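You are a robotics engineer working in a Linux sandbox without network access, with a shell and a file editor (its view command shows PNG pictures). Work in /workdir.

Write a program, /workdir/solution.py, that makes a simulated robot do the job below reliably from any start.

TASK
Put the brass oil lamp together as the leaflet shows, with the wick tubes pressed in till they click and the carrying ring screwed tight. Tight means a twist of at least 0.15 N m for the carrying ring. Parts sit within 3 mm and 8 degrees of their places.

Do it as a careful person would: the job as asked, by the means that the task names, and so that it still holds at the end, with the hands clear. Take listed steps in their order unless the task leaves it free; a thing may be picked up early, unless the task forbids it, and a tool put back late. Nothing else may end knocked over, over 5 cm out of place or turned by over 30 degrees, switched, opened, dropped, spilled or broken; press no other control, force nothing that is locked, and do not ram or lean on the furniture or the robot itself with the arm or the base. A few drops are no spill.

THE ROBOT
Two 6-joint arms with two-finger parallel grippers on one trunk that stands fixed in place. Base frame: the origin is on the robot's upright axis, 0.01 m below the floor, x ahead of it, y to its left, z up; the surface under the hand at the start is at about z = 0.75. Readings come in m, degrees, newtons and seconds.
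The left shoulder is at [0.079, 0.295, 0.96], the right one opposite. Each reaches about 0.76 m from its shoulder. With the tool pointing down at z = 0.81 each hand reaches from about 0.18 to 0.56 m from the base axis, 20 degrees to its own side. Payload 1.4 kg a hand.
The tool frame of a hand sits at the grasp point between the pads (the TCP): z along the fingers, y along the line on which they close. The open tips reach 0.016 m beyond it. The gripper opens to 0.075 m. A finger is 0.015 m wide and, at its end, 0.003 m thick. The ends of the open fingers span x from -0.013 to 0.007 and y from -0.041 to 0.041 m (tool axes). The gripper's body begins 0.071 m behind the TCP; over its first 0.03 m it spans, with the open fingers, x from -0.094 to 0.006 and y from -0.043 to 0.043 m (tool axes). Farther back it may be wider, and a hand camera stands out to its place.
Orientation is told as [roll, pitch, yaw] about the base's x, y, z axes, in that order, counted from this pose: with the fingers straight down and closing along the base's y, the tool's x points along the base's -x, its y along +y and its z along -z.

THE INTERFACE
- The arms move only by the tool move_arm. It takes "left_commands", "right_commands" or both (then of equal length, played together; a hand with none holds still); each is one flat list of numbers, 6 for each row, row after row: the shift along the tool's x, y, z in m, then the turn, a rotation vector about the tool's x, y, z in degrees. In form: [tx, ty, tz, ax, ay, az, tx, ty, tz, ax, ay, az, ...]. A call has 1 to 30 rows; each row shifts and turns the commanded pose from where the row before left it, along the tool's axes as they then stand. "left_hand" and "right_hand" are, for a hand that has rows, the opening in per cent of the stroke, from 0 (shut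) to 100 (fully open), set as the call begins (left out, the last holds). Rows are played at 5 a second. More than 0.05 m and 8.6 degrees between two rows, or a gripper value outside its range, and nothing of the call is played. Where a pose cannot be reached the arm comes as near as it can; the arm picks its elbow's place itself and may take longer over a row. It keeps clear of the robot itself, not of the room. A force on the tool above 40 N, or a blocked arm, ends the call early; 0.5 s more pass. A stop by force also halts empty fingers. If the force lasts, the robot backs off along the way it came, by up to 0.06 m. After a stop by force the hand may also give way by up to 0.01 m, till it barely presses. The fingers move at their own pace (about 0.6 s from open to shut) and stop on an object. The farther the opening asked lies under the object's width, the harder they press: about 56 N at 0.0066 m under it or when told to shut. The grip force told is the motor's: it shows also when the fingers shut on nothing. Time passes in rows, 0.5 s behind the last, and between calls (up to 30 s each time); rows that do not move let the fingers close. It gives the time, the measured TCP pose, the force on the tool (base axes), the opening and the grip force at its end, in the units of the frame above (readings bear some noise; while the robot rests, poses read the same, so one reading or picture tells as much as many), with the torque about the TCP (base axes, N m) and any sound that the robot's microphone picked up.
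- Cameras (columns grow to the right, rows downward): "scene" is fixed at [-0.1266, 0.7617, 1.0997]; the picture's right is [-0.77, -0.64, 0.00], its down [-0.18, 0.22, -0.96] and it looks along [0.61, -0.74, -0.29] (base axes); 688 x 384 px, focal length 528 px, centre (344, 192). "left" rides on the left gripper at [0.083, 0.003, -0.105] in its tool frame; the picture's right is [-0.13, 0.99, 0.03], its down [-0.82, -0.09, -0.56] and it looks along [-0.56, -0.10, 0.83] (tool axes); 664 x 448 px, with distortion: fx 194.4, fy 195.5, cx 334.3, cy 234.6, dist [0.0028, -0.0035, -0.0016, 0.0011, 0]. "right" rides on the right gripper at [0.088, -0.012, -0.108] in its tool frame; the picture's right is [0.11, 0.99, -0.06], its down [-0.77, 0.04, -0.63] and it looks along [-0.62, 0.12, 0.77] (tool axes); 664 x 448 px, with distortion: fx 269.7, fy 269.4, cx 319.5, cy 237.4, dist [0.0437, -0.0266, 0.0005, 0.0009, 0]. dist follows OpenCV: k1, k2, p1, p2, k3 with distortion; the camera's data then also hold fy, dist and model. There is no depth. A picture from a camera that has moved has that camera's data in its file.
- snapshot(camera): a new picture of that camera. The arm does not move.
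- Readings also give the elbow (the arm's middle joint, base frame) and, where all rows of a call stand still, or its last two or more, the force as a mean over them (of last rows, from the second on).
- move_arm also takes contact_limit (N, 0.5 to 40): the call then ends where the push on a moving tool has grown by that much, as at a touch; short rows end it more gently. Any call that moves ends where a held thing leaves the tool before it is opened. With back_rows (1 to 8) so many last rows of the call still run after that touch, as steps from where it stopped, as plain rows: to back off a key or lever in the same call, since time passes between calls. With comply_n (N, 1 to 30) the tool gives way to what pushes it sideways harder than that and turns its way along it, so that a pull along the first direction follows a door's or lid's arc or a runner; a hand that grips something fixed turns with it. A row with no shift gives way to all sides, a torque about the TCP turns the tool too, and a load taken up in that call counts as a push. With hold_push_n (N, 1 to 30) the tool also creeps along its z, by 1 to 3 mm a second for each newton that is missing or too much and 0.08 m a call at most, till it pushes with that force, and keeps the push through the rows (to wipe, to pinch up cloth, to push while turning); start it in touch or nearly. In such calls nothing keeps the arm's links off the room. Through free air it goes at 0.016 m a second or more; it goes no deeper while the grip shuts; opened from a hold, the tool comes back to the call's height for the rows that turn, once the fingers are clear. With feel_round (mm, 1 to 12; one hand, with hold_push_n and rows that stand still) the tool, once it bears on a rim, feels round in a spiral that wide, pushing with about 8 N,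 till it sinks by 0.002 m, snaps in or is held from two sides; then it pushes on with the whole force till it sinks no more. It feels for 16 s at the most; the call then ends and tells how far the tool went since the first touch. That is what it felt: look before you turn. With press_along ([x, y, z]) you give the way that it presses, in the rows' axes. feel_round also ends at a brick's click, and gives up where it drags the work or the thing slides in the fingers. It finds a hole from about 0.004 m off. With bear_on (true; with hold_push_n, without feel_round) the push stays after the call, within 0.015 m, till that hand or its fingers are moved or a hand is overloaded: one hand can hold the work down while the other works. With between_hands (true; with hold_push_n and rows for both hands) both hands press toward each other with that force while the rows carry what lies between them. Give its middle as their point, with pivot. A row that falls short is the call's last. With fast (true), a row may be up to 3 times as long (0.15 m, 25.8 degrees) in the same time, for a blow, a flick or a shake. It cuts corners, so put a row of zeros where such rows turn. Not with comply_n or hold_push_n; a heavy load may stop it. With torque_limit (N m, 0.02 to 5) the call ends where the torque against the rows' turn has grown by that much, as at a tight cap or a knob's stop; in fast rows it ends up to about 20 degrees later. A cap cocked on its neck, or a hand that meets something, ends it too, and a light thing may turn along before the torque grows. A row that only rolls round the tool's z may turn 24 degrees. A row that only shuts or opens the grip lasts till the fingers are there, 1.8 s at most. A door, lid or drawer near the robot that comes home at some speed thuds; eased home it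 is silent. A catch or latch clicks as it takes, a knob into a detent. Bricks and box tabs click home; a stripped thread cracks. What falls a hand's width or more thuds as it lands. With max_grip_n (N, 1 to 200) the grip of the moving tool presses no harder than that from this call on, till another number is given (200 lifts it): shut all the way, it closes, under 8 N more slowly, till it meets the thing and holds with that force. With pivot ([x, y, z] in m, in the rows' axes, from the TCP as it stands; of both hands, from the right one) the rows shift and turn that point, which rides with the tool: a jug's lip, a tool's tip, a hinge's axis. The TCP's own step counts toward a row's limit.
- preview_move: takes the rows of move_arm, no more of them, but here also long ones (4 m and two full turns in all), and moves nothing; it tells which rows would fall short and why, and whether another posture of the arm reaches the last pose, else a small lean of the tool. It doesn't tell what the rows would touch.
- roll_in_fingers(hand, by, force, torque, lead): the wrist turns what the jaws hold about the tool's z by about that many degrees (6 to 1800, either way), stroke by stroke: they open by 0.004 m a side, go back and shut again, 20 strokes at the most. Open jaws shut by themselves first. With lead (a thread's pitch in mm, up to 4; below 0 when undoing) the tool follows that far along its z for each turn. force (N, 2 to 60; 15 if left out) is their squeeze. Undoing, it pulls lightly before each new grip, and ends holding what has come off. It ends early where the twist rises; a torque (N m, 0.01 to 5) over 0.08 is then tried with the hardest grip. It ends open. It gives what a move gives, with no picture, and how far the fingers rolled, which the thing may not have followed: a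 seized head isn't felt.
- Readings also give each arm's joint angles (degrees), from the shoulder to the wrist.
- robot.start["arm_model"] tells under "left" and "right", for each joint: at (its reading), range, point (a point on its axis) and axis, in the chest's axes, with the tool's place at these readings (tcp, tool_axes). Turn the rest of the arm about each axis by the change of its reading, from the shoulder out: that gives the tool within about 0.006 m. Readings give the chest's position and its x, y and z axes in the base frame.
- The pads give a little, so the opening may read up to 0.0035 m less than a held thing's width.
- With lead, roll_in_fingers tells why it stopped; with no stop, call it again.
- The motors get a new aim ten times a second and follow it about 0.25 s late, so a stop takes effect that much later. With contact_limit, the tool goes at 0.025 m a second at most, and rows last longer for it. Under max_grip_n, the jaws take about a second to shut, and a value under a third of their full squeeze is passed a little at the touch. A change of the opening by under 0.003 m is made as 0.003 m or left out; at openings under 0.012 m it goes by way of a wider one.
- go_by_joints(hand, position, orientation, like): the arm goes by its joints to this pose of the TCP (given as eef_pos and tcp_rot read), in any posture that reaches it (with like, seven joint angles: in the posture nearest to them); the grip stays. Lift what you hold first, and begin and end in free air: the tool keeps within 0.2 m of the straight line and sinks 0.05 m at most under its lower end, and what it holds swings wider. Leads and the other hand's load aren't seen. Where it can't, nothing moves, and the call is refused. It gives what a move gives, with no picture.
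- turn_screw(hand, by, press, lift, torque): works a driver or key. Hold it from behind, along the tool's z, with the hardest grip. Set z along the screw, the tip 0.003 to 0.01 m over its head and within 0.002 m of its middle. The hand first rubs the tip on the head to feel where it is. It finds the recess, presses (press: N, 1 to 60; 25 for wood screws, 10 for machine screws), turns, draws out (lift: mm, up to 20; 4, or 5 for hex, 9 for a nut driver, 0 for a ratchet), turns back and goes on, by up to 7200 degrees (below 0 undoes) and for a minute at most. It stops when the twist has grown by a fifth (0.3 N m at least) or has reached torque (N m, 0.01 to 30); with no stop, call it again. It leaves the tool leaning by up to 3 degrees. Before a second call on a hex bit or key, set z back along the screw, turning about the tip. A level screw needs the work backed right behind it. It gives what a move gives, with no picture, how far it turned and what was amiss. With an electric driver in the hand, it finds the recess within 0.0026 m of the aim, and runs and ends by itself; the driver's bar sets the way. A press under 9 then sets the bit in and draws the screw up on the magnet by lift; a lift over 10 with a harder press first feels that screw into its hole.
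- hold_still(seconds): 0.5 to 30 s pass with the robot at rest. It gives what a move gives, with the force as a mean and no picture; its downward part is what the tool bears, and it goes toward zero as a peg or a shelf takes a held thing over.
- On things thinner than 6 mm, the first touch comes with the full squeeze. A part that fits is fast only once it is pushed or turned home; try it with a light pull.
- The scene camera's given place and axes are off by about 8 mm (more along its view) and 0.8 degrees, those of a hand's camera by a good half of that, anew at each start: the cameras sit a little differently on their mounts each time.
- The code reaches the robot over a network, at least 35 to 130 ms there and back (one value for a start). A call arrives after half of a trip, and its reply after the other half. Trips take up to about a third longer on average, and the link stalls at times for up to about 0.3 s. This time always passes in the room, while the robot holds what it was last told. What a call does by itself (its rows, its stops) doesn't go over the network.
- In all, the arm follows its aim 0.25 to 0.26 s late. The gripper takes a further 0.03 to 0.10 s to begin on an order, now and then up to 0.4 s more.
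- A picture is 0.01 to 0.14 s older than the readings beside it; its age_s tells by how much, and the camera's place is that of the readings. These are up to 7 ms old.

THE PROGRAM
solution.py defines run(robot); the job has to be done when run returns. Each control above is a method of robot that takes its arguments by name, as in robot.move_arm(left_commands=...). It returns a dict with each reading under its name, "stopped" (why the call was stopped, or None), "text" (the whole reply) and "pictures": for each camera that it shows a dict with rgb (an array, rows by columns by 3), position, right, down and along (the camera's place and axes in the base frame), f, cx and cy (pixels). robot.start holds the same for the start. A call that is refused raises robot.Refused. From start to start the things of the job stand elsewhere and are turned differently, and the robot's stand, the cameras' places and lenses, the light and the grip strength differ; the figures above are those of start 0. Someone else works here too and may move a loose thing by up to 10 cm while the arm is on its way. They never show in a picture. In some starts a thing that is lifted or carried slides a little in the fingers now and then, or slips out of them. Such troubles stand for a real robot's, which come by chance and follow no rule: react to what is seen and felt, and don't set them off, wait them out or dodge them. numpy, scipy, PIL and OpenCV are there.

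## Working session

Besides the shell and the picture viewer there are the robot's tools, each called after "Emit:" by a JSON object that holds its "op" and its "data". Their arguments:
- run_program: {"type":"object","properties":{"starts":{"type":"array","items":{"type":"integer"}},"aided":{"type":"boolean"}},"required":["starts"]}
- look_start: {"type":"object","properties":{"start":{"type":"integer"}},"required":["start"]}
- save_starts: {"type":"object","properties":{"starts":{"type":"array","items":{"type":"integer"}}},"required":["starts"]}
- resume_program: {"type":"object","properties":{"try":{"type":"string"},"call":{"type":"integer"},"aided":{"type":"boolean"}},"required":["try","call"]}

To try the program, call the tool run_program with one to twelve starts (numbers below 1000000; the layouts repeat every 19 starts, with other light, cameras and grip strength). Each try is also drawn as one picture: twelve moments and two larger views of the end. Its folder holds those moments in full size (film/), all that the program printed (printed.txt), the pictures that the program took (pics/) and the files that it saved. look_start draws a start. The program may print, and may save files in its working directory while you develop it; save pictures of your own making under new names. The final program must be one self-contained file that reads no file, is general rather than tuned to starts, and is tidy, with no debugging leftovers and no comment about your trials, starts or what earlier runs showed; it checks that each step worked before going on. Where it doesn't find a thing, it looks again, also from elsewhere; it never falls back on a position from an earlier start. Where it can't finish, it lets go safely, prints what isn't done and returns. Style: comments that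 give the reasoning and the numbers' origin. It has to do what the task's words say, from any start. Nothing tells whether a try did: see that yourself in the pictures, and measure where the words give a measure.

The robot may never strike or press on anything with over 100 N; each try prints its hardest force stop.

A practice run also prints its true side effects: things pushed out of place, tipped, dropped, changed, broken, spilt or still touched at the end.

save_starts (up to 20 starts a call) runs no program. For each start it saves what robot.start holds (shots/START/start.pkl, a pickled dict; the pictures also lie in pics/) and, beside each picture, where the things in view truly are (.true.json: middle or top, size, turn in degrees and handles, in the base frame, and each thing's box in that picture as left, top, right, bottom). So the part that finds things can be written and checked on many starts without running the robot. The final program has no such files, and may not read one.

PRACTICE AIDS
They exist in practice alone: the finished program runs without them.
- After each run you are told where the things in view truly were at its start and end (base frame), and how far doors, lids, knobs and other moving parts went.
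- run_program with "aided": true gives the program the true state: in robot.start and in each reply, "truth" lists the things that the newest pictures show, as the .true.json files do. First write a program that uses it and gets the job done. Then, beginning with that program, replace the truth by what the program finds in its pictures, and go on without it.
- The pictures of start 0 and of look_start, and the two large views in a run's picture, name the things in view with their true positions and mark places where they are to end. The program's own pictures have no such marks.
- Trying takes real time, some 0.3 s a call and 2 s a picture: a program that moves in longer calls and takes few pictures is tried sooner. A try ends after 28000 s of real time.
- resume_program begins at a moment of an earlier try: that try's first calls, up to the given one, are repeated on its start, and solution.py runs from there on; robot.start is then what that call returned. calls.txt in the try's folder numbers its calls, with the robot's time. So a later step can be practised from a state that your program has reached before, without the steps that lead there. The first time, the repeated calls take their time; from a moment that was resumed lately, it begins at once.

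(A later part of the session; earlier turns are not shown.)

View /workdir/tmp/a.png

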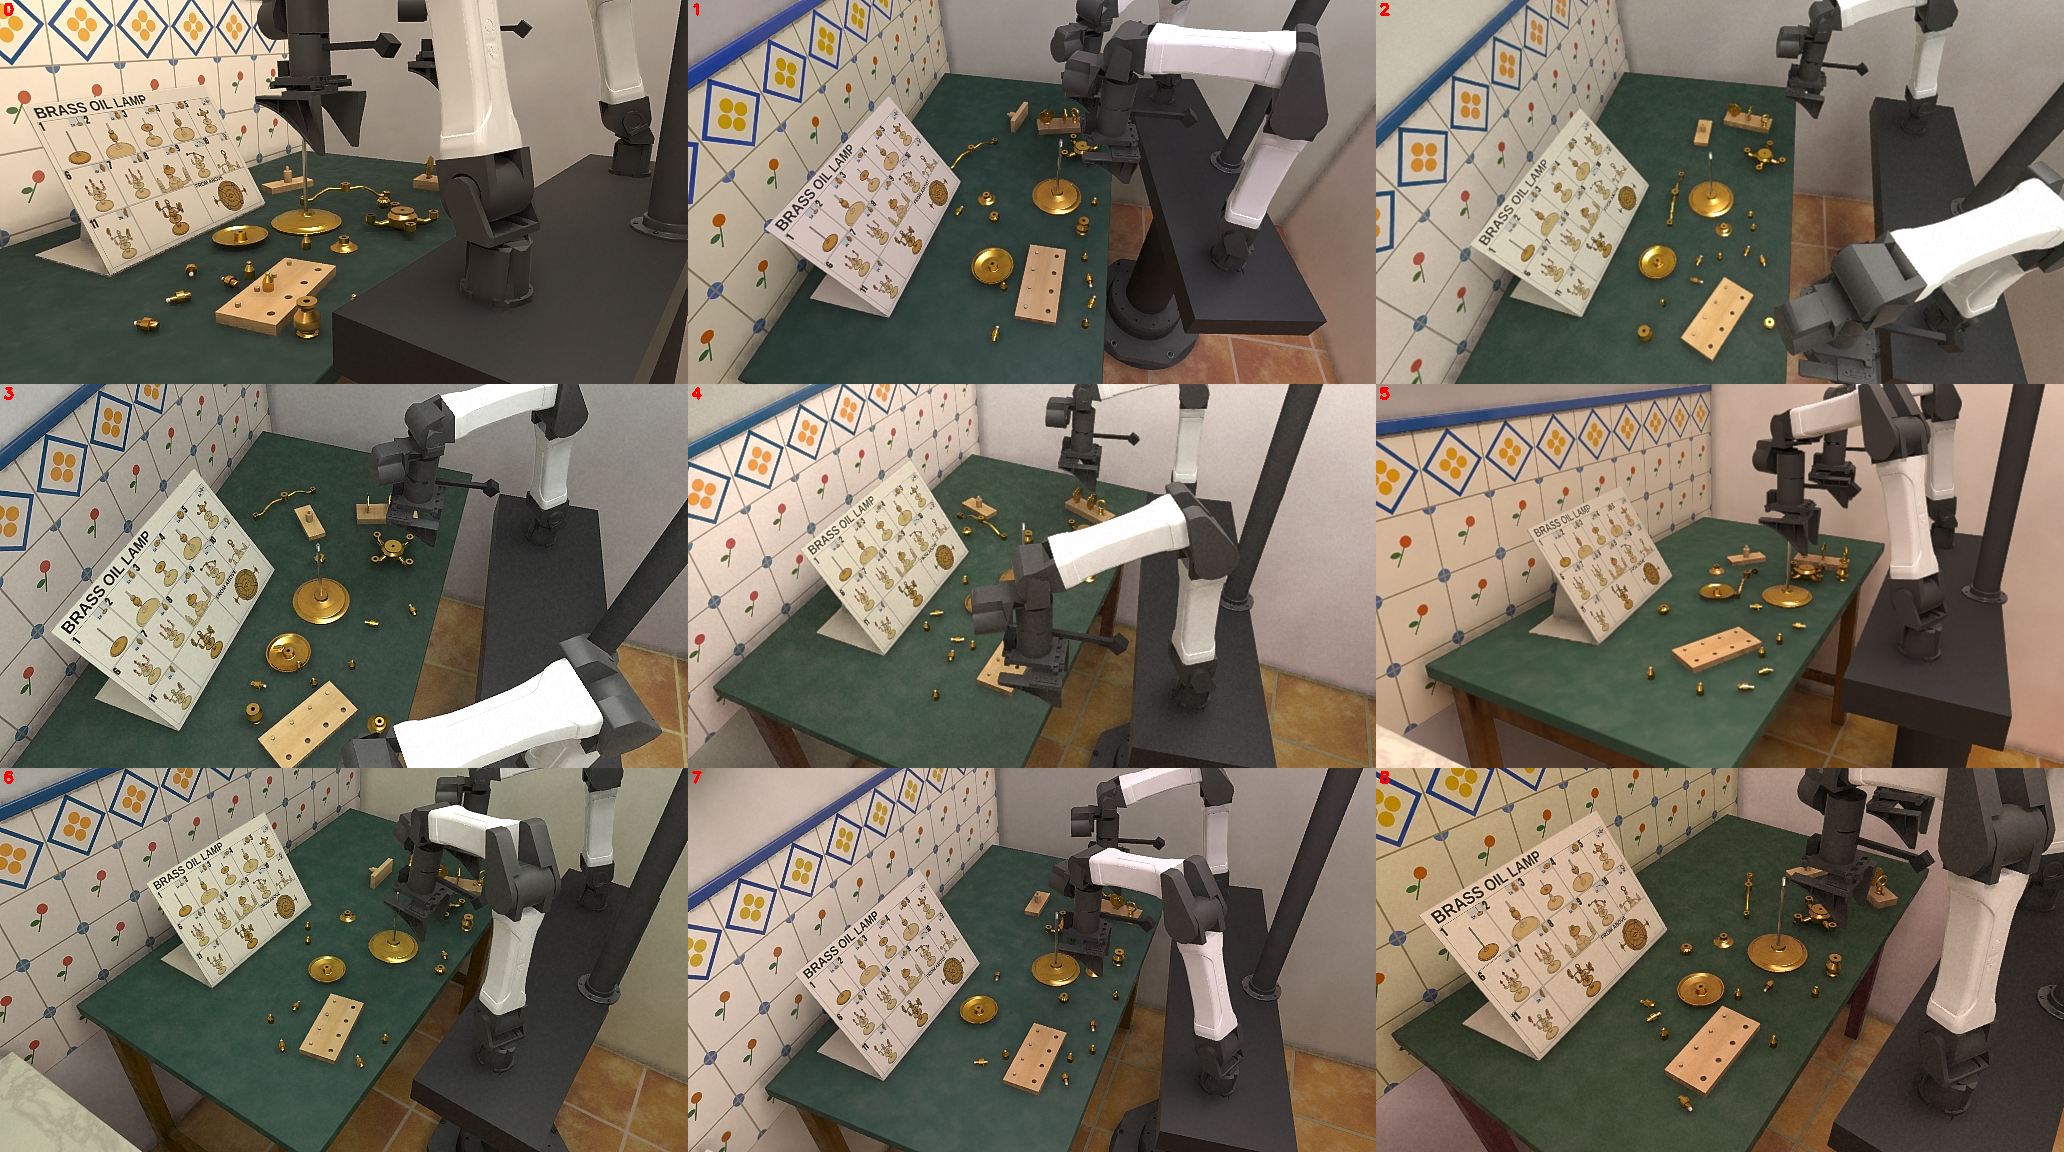

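View /workdir/tmp/b.png

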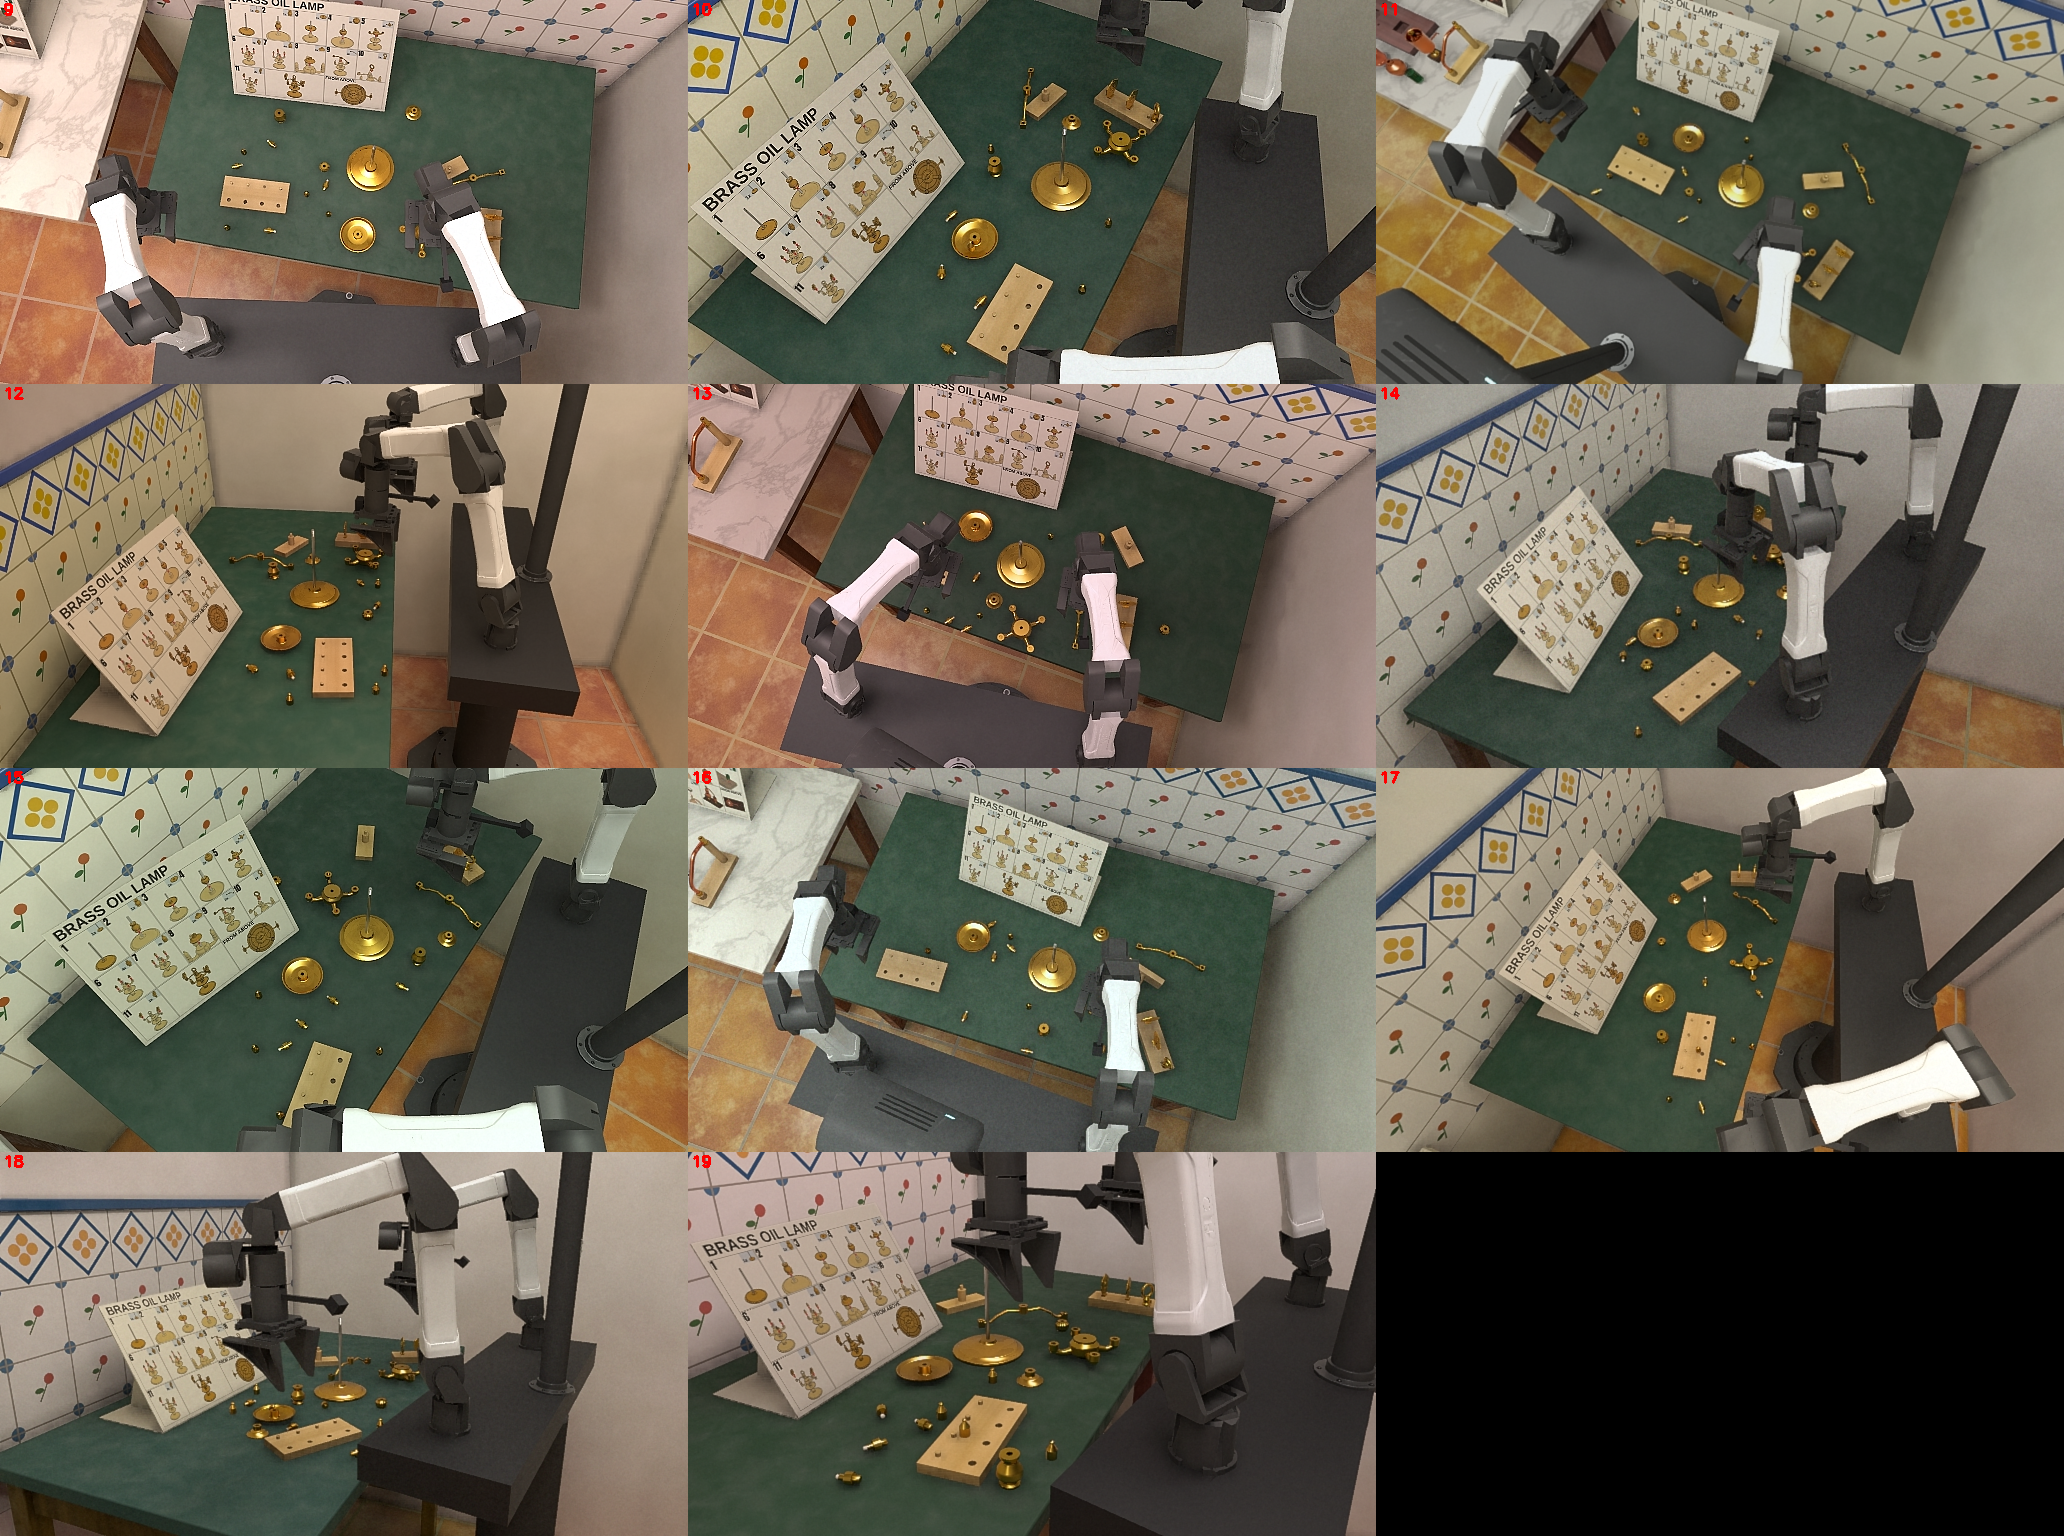

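View /workdir/tmp/c.png

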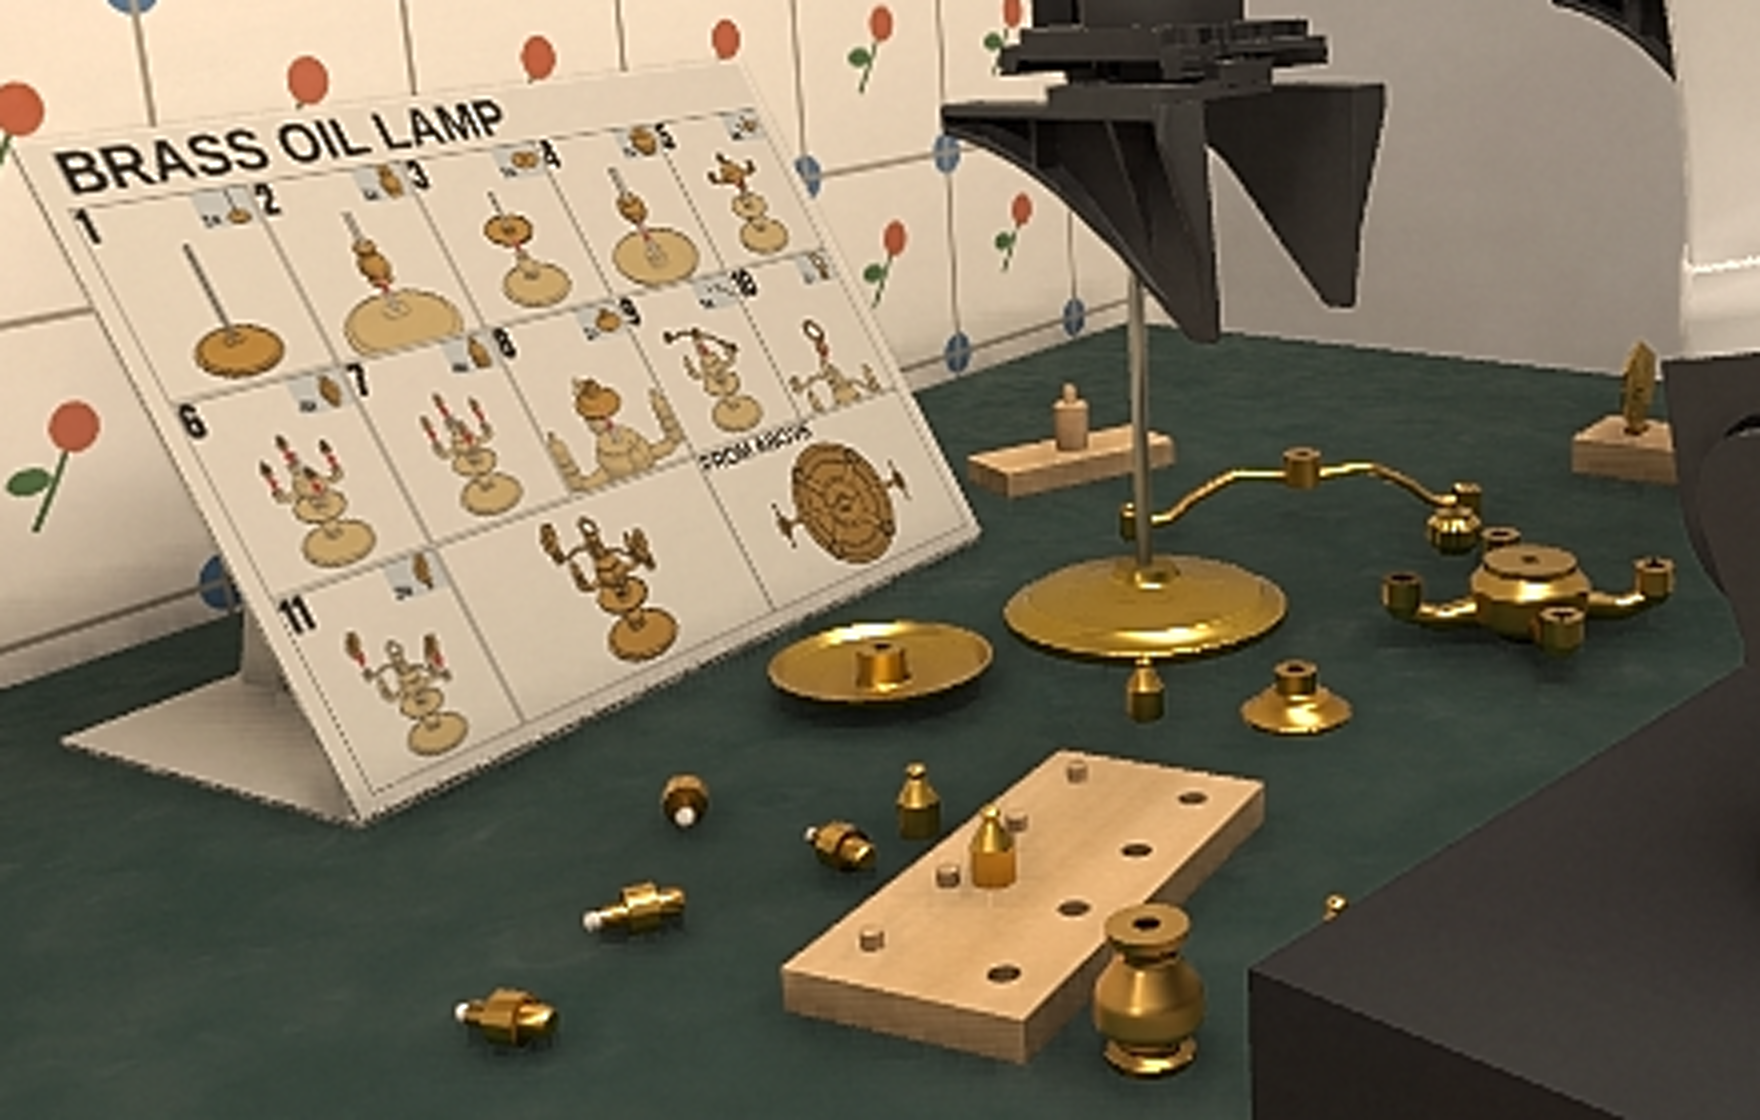

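```bash
cd /workdir; cat > dev/tr.py <<'E'
import json,pickle,numpy as np
def truth(s):
    T={}
    for c in ('scene','left','right'):
        for t in json.load(open(f'/workdir/shots/{s}/pics/000_{c}.true.json'))['things']:
            T[(t['name'],tuple(t.get('centre',t.get('top',[]))))]=t
    return list(T.values())
def start(s): return pickle.load(open(f'/workdir/shots/{s}/start.pkl','rb'))
E
python3 -c "
import sys; sys.path.insert(0,'dev')
from tr import *
from collections import defaultdict
D=defaultdict(list)
for s in range(20):
    for t in truth(s): D[t['name']].append((s,t))
for n,l in D.items():
    print(n,len(l), set(k for s,t in l for k in t))
    if n in('wick tube','snuffer cap'):
        print('  ',set((tuple(t['size']),t['tilt']) for s,t in l)); 
        print('   x',min(t['centre'][0] for s,t in l),max(t['centre'][0] for s,t in l),'y',min(t['centre'][1] for s,t in l),max(t['centre'][1] for s,t in l))
        z={s:t['foot_top_z'][0] for s,t in D['lamp foot']}
        print([(s,t['centre'],t['tilt'],round(t['foot_top_z'][0]-z[s],3)) for s,t in l if abs(t['foot_top_z'][0]-z[s])>.0015])
    elif n in ('lamp foot','carrying ring'):
      for s,t in l: print('  ',s,t['centre'],t['size'],t['yaw'],t['tilt'],t['foot_top_z'])
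    else:
        print('  ',set((tuple(t['size']),t['tilt']) for s,t in l)); 
        print('  ',[(s,*t['centre'][:2]) for s,t in l])
for s in range(20):
    d=start(s); print(s,[(c,p['f'],p['rgb'].shape[:2]) for c,p in d['pictures'].items()], d['pictures']['scene']['position'],d['left_eef_pos'],d['right_eef_pos'])
"
```

```text
lamp foot 20 {'name', 'foot_top_z', 'yaw', 'size', 'tilt', 'box', 'centre'}
   0 [0.554, 0.048, 0.853] [0.139, 0.139, 0.207] -158.0 0 [0.75, 0.956]
   1 [0.4, 0.023, 0.843] [0.138, 0.138, 0.205] 54.0 0 [0.74, 0.945]
   2 [0.612, 0.007, 0.829] [0.132, 0.132, 0.196] -92.0 0 [0.731, 0.926]
   3 [0.538, -0.064, 0.846] [0.137, 0.137, 0.204] -79.0 0 [0.744, 0.948]
   4 [0.465, -0.083, 0.843] [0.133, 0.133, 0.197] -93.0 0 [0.744, 0.941]
   5 [0.406, -0.049, 0.842] [0.13, 0.13, 0.194] -167.0 0 [0.745, 0.938]
   6 [0.446, 0.036, 0.845] [0.131, 0.131, 0.195] -105.0 0 [0.748, 0.943]
   7 [0.467, -0.085, 0.834] [0.136, 0.136, 0.202] -116.0 0 [0.732, 0.935]
   8 [0.483, 0.059, 0.842] [0.136, 0.136, 0.202] -71.0 0 [0.741, 0.943]
   9 [0.535, -0.071, 0.848] [0.132, 0.132, 0.196] 77.0 0 [0.75, 0.945]
   10 [0.433, -0.212, 0.831] [0.135, 0.135, 0.201] -57.0 0 [0.731, 0.932]
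   11 [0.514, 0.037, 0.845] [0.138, 0.138, 0.206] -84.0 0 [0.742, 0.948]
   12 [0.529, 0.039, 0.849] [0.138, 0.138, 0.205] -84.0 0 [0.746, 0.951]
   13 [0.534, -0.019, 0.835] [0.138, 0.138, 0.205] -121.0 0 [0.732, 0.938]
   14 [0.466, 0.017, 0.84] [0.138, 0.138, 0.204] -89.0 0 [0.738, 0.942]
   15 [0.482, -0.103, 0.846] [0.133, 0.133, 0.198] -34.0 0 [0.747, 0.945]
   16 [0.496, -0.051, 0.849] [0.136, 0.136, 0.202] -10.0 0 [0.748, 0.95]
   17 [0.574, -0.169, 0.844] [0.133, 0.133, 0.197] -176.0 0 [0.745, 0.943]
   18 [0.462, 0.01, 0.85] [0.135, 0.135, 0.201] -97.0 0 [0.749, 0.95]
   19 [0.554, 0.048, 0.853] [0.139, 0.139, 0.207] -158.0 0 [0.75, 0.956]
brass baluster 20 {'name', 'foot_top_z', 'yaw', 'size', 'tilt', 'box', 'centre'}
   {((0.034, 0.034, 0.045), 0), ((0.034, 0.034, 0.046), 0), ((0.032, 0.032, 0.044), 0), ((0.033, 0.033, 0.044), 0), ((0.033, 0.033, 0.045), 0), ((0.032, 0.032, 0.043), 0)}
   [(0, 0.279, 0.345), (1, 0.337, 0.144), (2, 0.664, 0.429), (3, 0.585, 0.253), (4, 0.488, -0.259), (5, 0.299, -0.223), (6, 0.323, -0.151), (7, 0.3, -0.153), (8, 0.352, 0.041), (9, 0.672, 0.187), (10, 0.588, -0.216), (11, 0.44, 0.369), (12, 0.67, -0.036), (13, 0.651, -0.224), (14, 0.597, 0.005), (15, 0.345, -0.096), (16, 0.32, -0.087), (17, 0.626, 0.206), (18, 0.513, 0.124), (19, 0.279, 0.345)]
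drip dish 20 {'name', 'foot_top_z', 'yaw', 'size', 'tilt', 'box', 'centre'}
   {((0.099, 0.099, 0.02), 0), ((0.098, 0.098, 0.02), 0), ((0.093, 0.093, 0.019), 0), ((0.097, 0.097, 0.019), 0), ((0.094, 0.094, 0.019), 0), ((0.096, 0.096, 0.019), 0), ((0.095, 0.095, 0.019), 0)}
   [(0, 0.586, 0.191), (1, 0.56, 0.258), (2, 0.698, 0.244), (3, 0.567, 0.097), (4, 0.547, 0.022), (5, 0.58, 0.012), (6, 0.532, 0.213), (7, 0.628, 0.118), (8, 0.541, 0.263), (9, 0.346, -0.041), (10, 0.58, -0.033), (11, 0.536, 0.262), (12, 0.563, 0.255), (13, 0.62, 0.136), (14, 0.487, 0.241), (15, 0.574, 0.06), (16, 0.512, 0.196), (17, 0.669, 0.086), (18, 0.504, 0.226), (19, 0.586, 0.191)]
ribbed ball 20 {'name', 'foot_top_z', 'yaw', 'size', 'tilt', 'box', 'centre'}
   {((0.028, 0.028, 0.021), 0), ((0.027, 0.027, 0.02), 0), ((0.028, 0.028, 0.022), 0), ((0.029, 0.029, 0.022), 0), ((0.027, 0.027, 0.021), 0)}
   [(0, 0.494, -0.131), (1, 0.569, 0.109), (2, 0.394, 0.339), (3, 0.577, -0.185), (4, 0.679, -0.272), (5, 0.655, 0.163), (6, 0.299, 0.049), (7, 0.422, 0.028), (8, 0.65, 0.182), (9, 0.531, 0.056), (10, 0.43, 0.239), (11, 0.398, 0.146), (12, 0.368, 0.12), (13, 0.436, -0.452), (14, 0.437, 0.335), (15, 0.764, -0.156), (16, 0.324, -0.248), (17, 0.717, -0.114), (18, 0.325, 0.041), (19, 0.494, -0.131)]
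four-spout oil font 20 {'name', 'foot_top_z', 'yaw', 'size', 'tilt', 'box', 'centre'}
   {((0.106, 0.106, 0.038), 0), ((0.103, 0.103, 0.037), 0), ((0.101, 0.101, 0.036), 0), ((0.102, 0.102, 0.036), 0), ((0.099, 0.099, 0.035), 0), ((0.1, 0.1, 0.036), 0), ((0.105, 0.105, 0.038), 0), ((0.104, 0.104, 0.037), 0), ((0.105, 0.105, 0.037), 0)}
   [(0, 0.391, -0.046), (1, 0.315, -0.161), (2, 0.483, -0.184), (3, 0.402, -0.254), (4, 0.33, -0.323), (5, 0.395, -0.191), (6, 0.422, -0.186), (7, 0.468, -0.262), (8, 0.469, -0.111), (9, 0.356, -0.218), (10, 0.322, -0.351), (11, 0.424, -0.208), (12, 0.417, -0.166), (13, 0.349, -0.062), (14, 0.427, -0.194), (15, 0.609, -0.174), (16, 0.453, -0.238), (17, 0.412, -0.077), (18, 0.375, -0.174), (19, 0.391, -0.046)]
font lid 20 {'name', 'foot_top_z', 'yaw', 'size', 'tilt', 'box', 'centre'}
   {((0.045, 0.043, 0.021), 0), ((0.046, 0.043, 0.021), 0), ((0.047, 0.045, 0.022), 0), ((0.047, 0.044, 0.021), 0), ((0.048, 0.045, 0.022), 0), ((0.045, 0.043, 0.02), 0), ((0.046, 0.044, 0.021), 0)}
   [(0, 0.416, 0.102), (1, 0.597, 0.036), (2, 0.553, 0.103), (3, 0.339, 0.205), (4, 0.297, -0.147), (5, 0.648, -0.135), (6, 0.618, 0.003), (7, 0.362, -0.102), (8, 0.606, 0.099), (9, 0.704, -0.19), (10, 0.447, -0.406), (11, 0.579, -0.177), (12, 0.58, -0.152), (13, 0.415, 0.031), (14, 0.317, -0.083), (15, 0.301, -0.184), (16, 0.65, -0.15), (17, 0.724, -0.313), (18, 0.478, 0.315), (19, 0.416, 0.102)]
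snuffer cap 78 {'name', 'foot_top_z', 'yaw', 'size', 'tilt', 'box', 'centre'}
   {((0.015, 0.015, 0.027), 0), ((0.016, 0.016, 0.028), 90), ((0.015, 0.015, 0.027), 3), ((0.016, 0.016, 0.027), 0), ((0.016, 0.016, 0.027), 55), ((0.016, 0.016, 0.028), 0), ((0.015, 0.015, 0.027), 59), ((0.015, 0.015, 0.026), 0), ((0.016, 0.016, 0.027), 90)}
   x 0.264 0.678 y -0.274 0.478
[(0, [0.382, 0.313, 0.779], 0, 0.015), (3, [0.532, 0.127, 0.772], 0, 0.014), (3, [0.586, 0.095, 0.763], 55, 0.003), (10, [0.583, -0.014, 0.749], 3, 0.003), (14, [0.522, 0.303, 0.745], 90, -0.003), (16, [0.569, 0.159, 0.755], 90, -0.003), (17, [0.519, 0.225, 0.774], 0, 0.016), (18, [0.52, 0.213, 0.767], 59, 0.002), (19, [0.382, 0.313, 0.779], 0, 0.015)]
shade arm 20 {'name', 'foot_top_z', 'yaw', 'size', 'tilt', 'box', 'centre'}
   {((0.192, 0.019, 0.04), 0), ((0.193, 0.019, 0.04), 0), ((0.196, 0.019, 0.041), 0), ((0.199, 0.019, 0.041), 0), ((0.204, 0.02, 0.043), 0), ((0.195, 0.019, 0.041), 0), ((0.2, 0.019, 0.042), 0), ((0.203, 0.02, 0.042), 0), ((0.194, 0.019, 0.04), 0), ((0.199, 0.019, 0.042), 0), ((0.202, 0.02, 0.042), 0), ((0.205, 0.02, 0.043), 0)}
   [(0, 0.587, -0.116), (1, 0.659, -0.142), (2, 0.713, 0.031), (3, 0.733, -0.365), (4, 0.644, -0.311), (5, 0.532, -0.082), (6, 0.622, -0.366), (7, 0.451, -0.492), (8, 0.671, -0.092), (9, 0.509, -0.347), (10, 0.572, -0.458), (11, 0.762, -0.224), (12, 0.726, -0.092), (13, 0.431, -0.209), (14, 0.709, -0.063), (15, 0.333, -0.274), (16, 0.644, -0.358), (17, 0.429, -0.314), (18, 0.532, -0.157), (19, 0.587, -0.116)]
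brass shield 40 {'name', 'foot_top_z', 'yaw', 'size', 'tilt', 'box', 'centre'}
   {((0.011, 0.049, 0.07), 0), ((0.01, 0.047, 0.068), 0), ((0.01, 0.047, 0.069), 0), ((0.01, 0.048, 0.069), 0), ((0.011, 0.05, 0.072), 0), ((0.011, 0.048, 0.07), 0), ((0.011, 0.049, 0.071), 0), ((0.011, 0.049, 0.072), 0)}
   [(0, 0.442, -0.346), (0, 0.5, -0.336), (1, 0.367, -0.3), (1, 0.426, -0.294), (2, 0.559, -0.351), (2, 0.616, -0.356), (3, 0.44, -0.395), (3, 0.497, -0.379), (4, 0.325, -0.456), (4, 0.372, -0.487), (5, 0.375, -0.307), (5, 0.43, -0.304), (6, 0.435, -0.306), (6, 0.487, -0.286), (7, 0.336, -0.388), (7, 0.393, -0.402), (8, 0.426, -0.314), (8, 0.475, -0.345), (9, 0.344, -0.393), (9, 0.4, -0.397), (10, 0.314, -0.471), (10, 0.366, -0.496), (11, 0.456, -0.311), (11, 0.515, -0.312), (12, 0.443, -0.292), (12, 0.502, -0.29), (13, 0.417, -0.333), (13, 0.477, -0.333), (14, 0.497, -0.319), (14, 0.556, -0.313), (15, 0.357, -0.424), (15, 0.406, -0.452), (16, 0.388, -0.38), (16, 0.436, -0.347), (17, 0.45, -0.452), (17, 0.506, -0.445), (18, 0.405, -0.368), (18, 0.451, -0.333), (19, 0.442, -0.346), (19, 0.5, -0.336)]
wick tube 61 {'name', 'foot_top_z', 'yaw', 'size', 'tilt', 'box', 'centre'}
   {((0.016, 0.016, 0.031), 90), ((0.016, 0.016, 0.032), 90), ((0.016, 0.016, 0.033), 90), ((0.017, 0.017, 0.033), 90)}
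   x 0.205 0.665 y -0.089 0.485
[]
carrying ring 1 {'name', 'foot_top_z', 'yaw', 'size', 'tilt', 'box', 'centre'}
   11 [0.398, -0.297, 0.791] [0.038, 0.02, 0.054] -79.0 0 [0.764, 0.818]
0 [('scene', 527.5, (384, 688)), ('right', 269.7, (448, 664)), ('left', 194.4, (448, 664))] [-0.1266  0.7617  1.0997] [0.331, 0.214, 0.9698] [0.3066, -0.1258, 0.9938]
1 [('scene', 369.7, (384, 688)), ('right', 238.8, (448, 664)), ('left', 236.5, (448, 664))] [0.4661 0.7233 1.5105] [0.2813, 0.1804, 1.0122] [0.3084, -0.1152, 0.9605]
2 [('scene', 374.3, (384, 688)), ('right', 289.0, (448, 664)), ('left', 219.9, (448, 664))] [0.4512 0.6606 1.6057] [0.2709, 0.456, 1.0036] [0.3611, -0.2188, 0.9498]
3 [('scene', 493.6, (384, 688)), ('right', 186.5, (448, 664)), ('left', 201.3, (448, 664))] [0.3094 0.6028 1.7034] [0.2756, 0.4425, 0.9631] [0.3056, -0.1333, 0.9875]
4 [('scene', 527.5, (384, 688)), ('right', 220.6, (448, 664)), ('left', 205.4, (448, 664))] [0.2428 0.9624 1.6725] [0.2968, 0.4028, 0.9615] [0.3119, -0.294, 0.9627]
5 [('scene', 527.5, (384, 688)), ('right', 164.7, (448, 664)), ('left', 283.6, (448, 664))] [0.0444 1.1615 1.344 ] [0.3096, 0.1175, 0.965] [0.2899, -0.1618, 0.9965]
6 [('scene', 527.5, (384, 688)), ('right', 183.4, (448, 664)), ('left', 193.9, (448, 664))] [-0.0657  0.9622  1.6823] [0.2977, 0.1513, 0.9665] [0.3047, -0.1299, 0.9677]
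7 [('scene', 527.5, (384, 688)), ('right', 207.3, (448, 664)), ('left', 241.5, (448, 664))] [0.2637 0.98   1.7412] [0.3212, 0.0845, 0.9537] [0.319, -0.2313, 0.952]
8 [('scene', 478.1, (384, 688)), ('right', 204.6, (448, 664)), ('left', 193.2, (448, 664))] [0.0677 0.7923 1.4582] [0.3017, 0.1364, 0.9857] [0.3003, -0.1401, 1.0086]
9 [('scene', 527.5, (384, 688)), ('right', 193.1, (448, 664)), ('left', 175.8, (448, 664))] [ 0.1295 -0.0074  2.1722] [0.2823, 0.431, 0.9669] [0.277, -0.1871, 1.0203]
10 [('scene', 527.5, (384, 688)), ('right', 196.2, (448, 664)), ('left', 207.7, (448, 664))] [0.3291 0.4635 1.6966] [0.3156, 0.3468, 0.9489] [0.3199, -0.4556, 0.9506]
11 [('scene', 385.7, (384, 688)), ('right', 164.4, (448, 664)), ('left', 217.4, (448, 664))] [ 0.1912 -0.1445  1.8624] [0.2685, 0.4527, 1.0116] [0.2973, -0.1496, 0.9616]
12 [('scene', 527.5, (384, 688)), ('right', 171.0, (448, 664)), ('left', 207.6, (448, 664))] [0.2311 1.2326 1.5607] [0.3151, 0.1031, 0.9678] [0.2887, -0.1633, 0.9938]
13 [('scene', 527.5, (384, 688)), ('right', 235.7, (448, 664)), ('left', 233.5, (448, 664))] [ 0.0972 -0.1231  2.191 ] [0.3554, 0.1665, 0.9525] [0.3716, -0.2005, 0.952]
14 [('scene', 527.5, (384, 688)), ('right', 306.1, (448, 664)), ('left', 177.7, (448, 664))] [-0.182   0.8999  1.6813] [0.3032, 0.1307, 0.9604] [0.2925, -0.1597, 1.0051]
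15 [('scene', 459.4, (384, 688)), ('right', 185.9, (448, 664)), ('left', 256.4, (448, 664))] [0.2838 0.4572 1.7153] [0.2873, 0.4183, 0.966] [0.3226, -0.2263, 0.9674]
16 [('scene', 527.5, (384, 688)), ('right', 173.3, (448, 664)), ('left', 232.1, (448, 664))] [ 0.0338 -0.1416  2.1717] [0.2915, 0.4162, 0.9672] [0.3353, -0.2073, 0.9679]
17 [('scene', 342.6, (384, 688)), ('right', 204.9, (448, 664)), ('left', 278.7, (448, 664))] [0.4091 0.4938 1.7049] [0.291, 0.4201, 0.9647] [0.3309, -0.2126, 0.9655]
18 [('scene', 527.5, (384, 688)), ('right', 213.7, (448, 664)), ('left', 212.6, (448, 664))] [-0.2211  1.0918  1.2194] [0.2573, 0.4664, 0.9666] [0.2989, -0.1462, 0.9677]
19 [('scene', 527.5, (384, 688)), ('right', 200.3, (448, 664)), ('left', 216.5, (448, 664))] [-0.053   0.7863  1.1902] [0.3392, 0.2017, 0.9702] [0.3131, -0.1162, 0.9916]
```

```bash
cd /workdir; cat > solution.py <<'E'
import numpy as np, time, os, pickle
from scipy.spatial.transform import Rotation as Rot
def run(robot):
    print(os.getcwd())
    t=time.time()
    r=robot.move_arm(left_commands=[0,0,-0.03,0,0,0]*2, right_commands=[0,0,-0.03,0,0,0]*2)
    print(time.time()-t, r.keys(), r['pictures'].keys()); print(r['text'])
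    for i in range(3):
        t=time.time()
        r=robot.move_arm(left_commands=[0,0,0,0,0,0]); print(time.time()-t,r['time_s'],r['left_eef_pos'],r['left_tcp_rot'],r['left_ft_force'])
    for d in ([.001,0,0],)*8+([-.001,0,0],)*8+([0,.001,0],)*8+([0,-.001,0],)*8+([0,0,.001],)*8+([0,0,-.001],)*8:
        r=robot.move_arm(left_commands=d+[0,0,0]); print(d,r['time_s'],r['left_eef_pos'],r['left_tcp_rot'],r['left_ft_force'],r['left_joint angles'])
    t=time.time()
    r=robot.go_by_joints(hand='left',position=[0.55,0.25,1.05],orientation=[0,-25,0]); print(time.time()-t); print(r['text'])
    t=time.time()
    r=robot.snapshot(camera='left'); print(time.time()-t, r.keys()); print(r['text']); print(r.get('truth'))
    r=robot.preview_move(left_commands=[0,0,0.5,0,0,0]); print(r)
    r=robot.snapshot(camera='scene')
E
```

```text
(no output)
```

Emit:
{"op": "run_program", "data": {"starts": [0], "aided": true}}

```text
start 0: the program crashed; ended at 40 s after 53 calls; force stops 0; side effects: none; picture: runs/003_start0/film.png
truly, at the start (base frame, m): lamp foot middle [0.554, 0.048, 0.853], turned -158.0 degrees; brass baluster middle [0.279, 0.345, 0.772], turned 50.0 degrees; drip dish middle [0.586, 0.191, 0.76], turned -63.0 degrees; ribbed ball middle [0.494, -0.131, 0.761], turned 19.0 degrees; four-spout oil font middle [0.391, -0.046, 0.768], turned 2.0 degrees; font lid middle [0.416, 0.102, 0.761], turned 131.0 degrees; snuffer cap middle [0.382, 0.313, 0.779], turned 157.0 degrees; snuffer cap middle [0.458, 0.282, 0.763], turned 122.0 degrees; snuffer cap middle [0.468, 0.142, 0.763], turned -43.0 degrees; snuffer cap middle [0.264, 0.268, 0.763], turned -4.0 degrees; shade arm middle [0.587, -0.116, 0.771], turned -131.0 degrees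; brass shield middle [0.442, -0.346, 0.793], turned -165.0 degrees; brass shield middle [0.5, -0.336, 0.793], turned -171.0 degrees; wick tube middle [0.459, 0.32, 0.758], turned 0.0 degrees; wick tube middle [0.537, 0.332, 0.758], turned 144.0 degrees; wick tube middle [0.446, 0.465, 0.758], turned 26.0 degrees
truly, at the end (base frame, m): lamp foot middle [0.554, 0.048, 0.853], turned -158.0 degrees; brass baluster middle [0.279, 0.345, 0.772], turned 50.0 degrees; drip dish middle [0.586, 0.191, 0.76], turned -63.0 degrees; ribbed ball middle [0.494, -0.131, 0.761], turned 19.0 degrees; four-spout oil font middle [0.391, -0.046, 0.768], turned 2.0 degrees; font lid middle [0.416, 0.102, 0.761], turned 131.0 degrees; snuffer cap middle [0.382, 0.313, 0.779], turned 157.0 degrees; snuffer cap middle [0.458, 0.282, 0.763], turned 122.0 degrees; snuffer cap middle [0.468, 0.142, 0.763], turned -43.0 degrees; snuffer cap middle [0.264, 0.268, 0.763], turned -4.0 degrees; shade arm middle [0.587, -0.116, 0.771], turned -131.0 degrees; brass shield middle [0.442, -0.346, 0.793], turned -165.0 degrees; brass shield middle [0.5, -0.336, 0.793], turned -171.0 degrees; wick tube middle [0.459, 0.32, 0.758], turned 0.0 degrees; wick tube middle [0.537, 0.332, 0.758], turned 144.0 degrees; wick tube middle [0.446, 0.465, 0.758], turned 26.0 degrees
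4.3]
[0, 0, 0.001] 29.4 [0.3294, 0.2168, 1.0264] [-0.3, 0.0, -0.5] [-1.7, 1.7, -1.2] [14.7, 12.3, 0.0, 80.3, 87.2, 89.7, 14.3]
[0, 0, 0.001] 30.1 [0.3294, 0.2168, 1.0264] [-0.3, 0.0, -0.5] [-1.6, 0.1, -1.0] [14.7, 12.3, 0.0, 80.3, 87.2, 89.7, 14.3]
[0, 0, 0.001] 30.9 [0.3295, 0.2167, 1.0263] [-0.3, -0.1, -0.5] [-0.2, 0.8, -0.4] [14.7, 12.3, 0.0, 80.3, 87.2, 89.7, 14.3]
[0, 0, 0.001] 31.6 [0.3297, 0.2168, 1.0262] [-0.4, -0.1, -0.5] [-1.1, 0.7, -1.3] [14.7, 12.3, 0.0, 80.3, 87.1, 89.7, 14.3]
[0, 0, 0.001] 32.4 [0.3299, 0.217, 1.0261] [-0.4, -0.1, -0.5] [-0.3, 0.3, 0.4] [14.7, 12.3, 0.0, 80.4, 87.1, 89.7, 14.3]
[0, 0, 0.001] 33.1 [0.33, 0.217, 1.0261] [-0.4, -0.2, -0.5] [0.5, -0.6, 0.4] [14.7, 12.3, 0.0, 80.4, 87.1, 89.7, 14.3]
[0, 0, 0.001] 33.9 [0.3306, 0.217, 1.0257] [-0.4, -0.3, -0.5] [0.6, 0.7, 0.5] [14.7, 12.3, 0.0, 80.4, 86.9, 89.7, 14.3]
[0, 0, -0.001] 34.7 [0.3305, 0.2168, 1.0256] [-0.4, -0.3, -0.5] [-2.4, 0.1, -0.7] [14.7, 12.3, 0.0, 80.4, 86.9, 89.7, 14.2]
[0, 0, -0.001] 35.4 [0.3303, 0.2169, 1.0257] [-0.4, -0.2, -0.5] [-1.3, 0.0, -1.1] [14.7, 12.3, 0.0, 80.4, 87.0, 89.7, 14.2]
[0, 0, -0.001] 36.2 [0.3301, 0.2169, 1.0257] [-0.4, -0.2, -0.5] [-1.7, 0.9, -1.7] [14.7, 12.3, 0.0, 80.4, 87.0, 89.7, 14.2]
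[0, 0, -0.001] 36.9 [0.33, 0.2169, 1.0258] [-0.4, -0.1, -0.5] [-2.1, 1.3, -2.2] [14.7, 12.3, 0.0, 80.4, 87.1, 89.7, 14.2]
[0, 0, -0.001] 37.7 [0.3295, 0.2168, 1.0267] [-0.4, -0.1, -0.5] [-1.7, 1.8, -2.9] [14.7, 12.3, 0.0, 80.2, 87.3, 89.7, 14.2]
[0, 0, -0.001] 38.4 [0.3295, 0.2168, 1.0269] [-0.4, -0.1, -0.5] [-1.7, 0.5, -1.3] [14.7, 12.3, 0.0, 80.2, 87.3, 89.7, 14.3]
[0, 0, -0.001] 39.2 [0.3295, 0.2168, 1.0269] [-0.4, -0.1, -0.5] [-1.9, 0.5, -1.5] [14.7, 12.3, 0.0, 80.2, 87.3, 89.7, 14.3]
[0, 0, -0.001] 40.0 [0.3295, 0.2168, 1.0269] [-0.4, -0.1, -0.5] [-1.2, 0.8, -1.8] [14.7, 12.3, 0.0, 80.2, 87.3, 89.7, 14.3]
Traceback (most recent call last):
  File "solution.py", line 14, in run
    r=robot.go_by_joints(hand='left',position=[0.55,0.25,1.05],orientation=[0,-25,0]); print(time.time()-t); print(r['text'])
Refused: it found no way there; nothing moved
```

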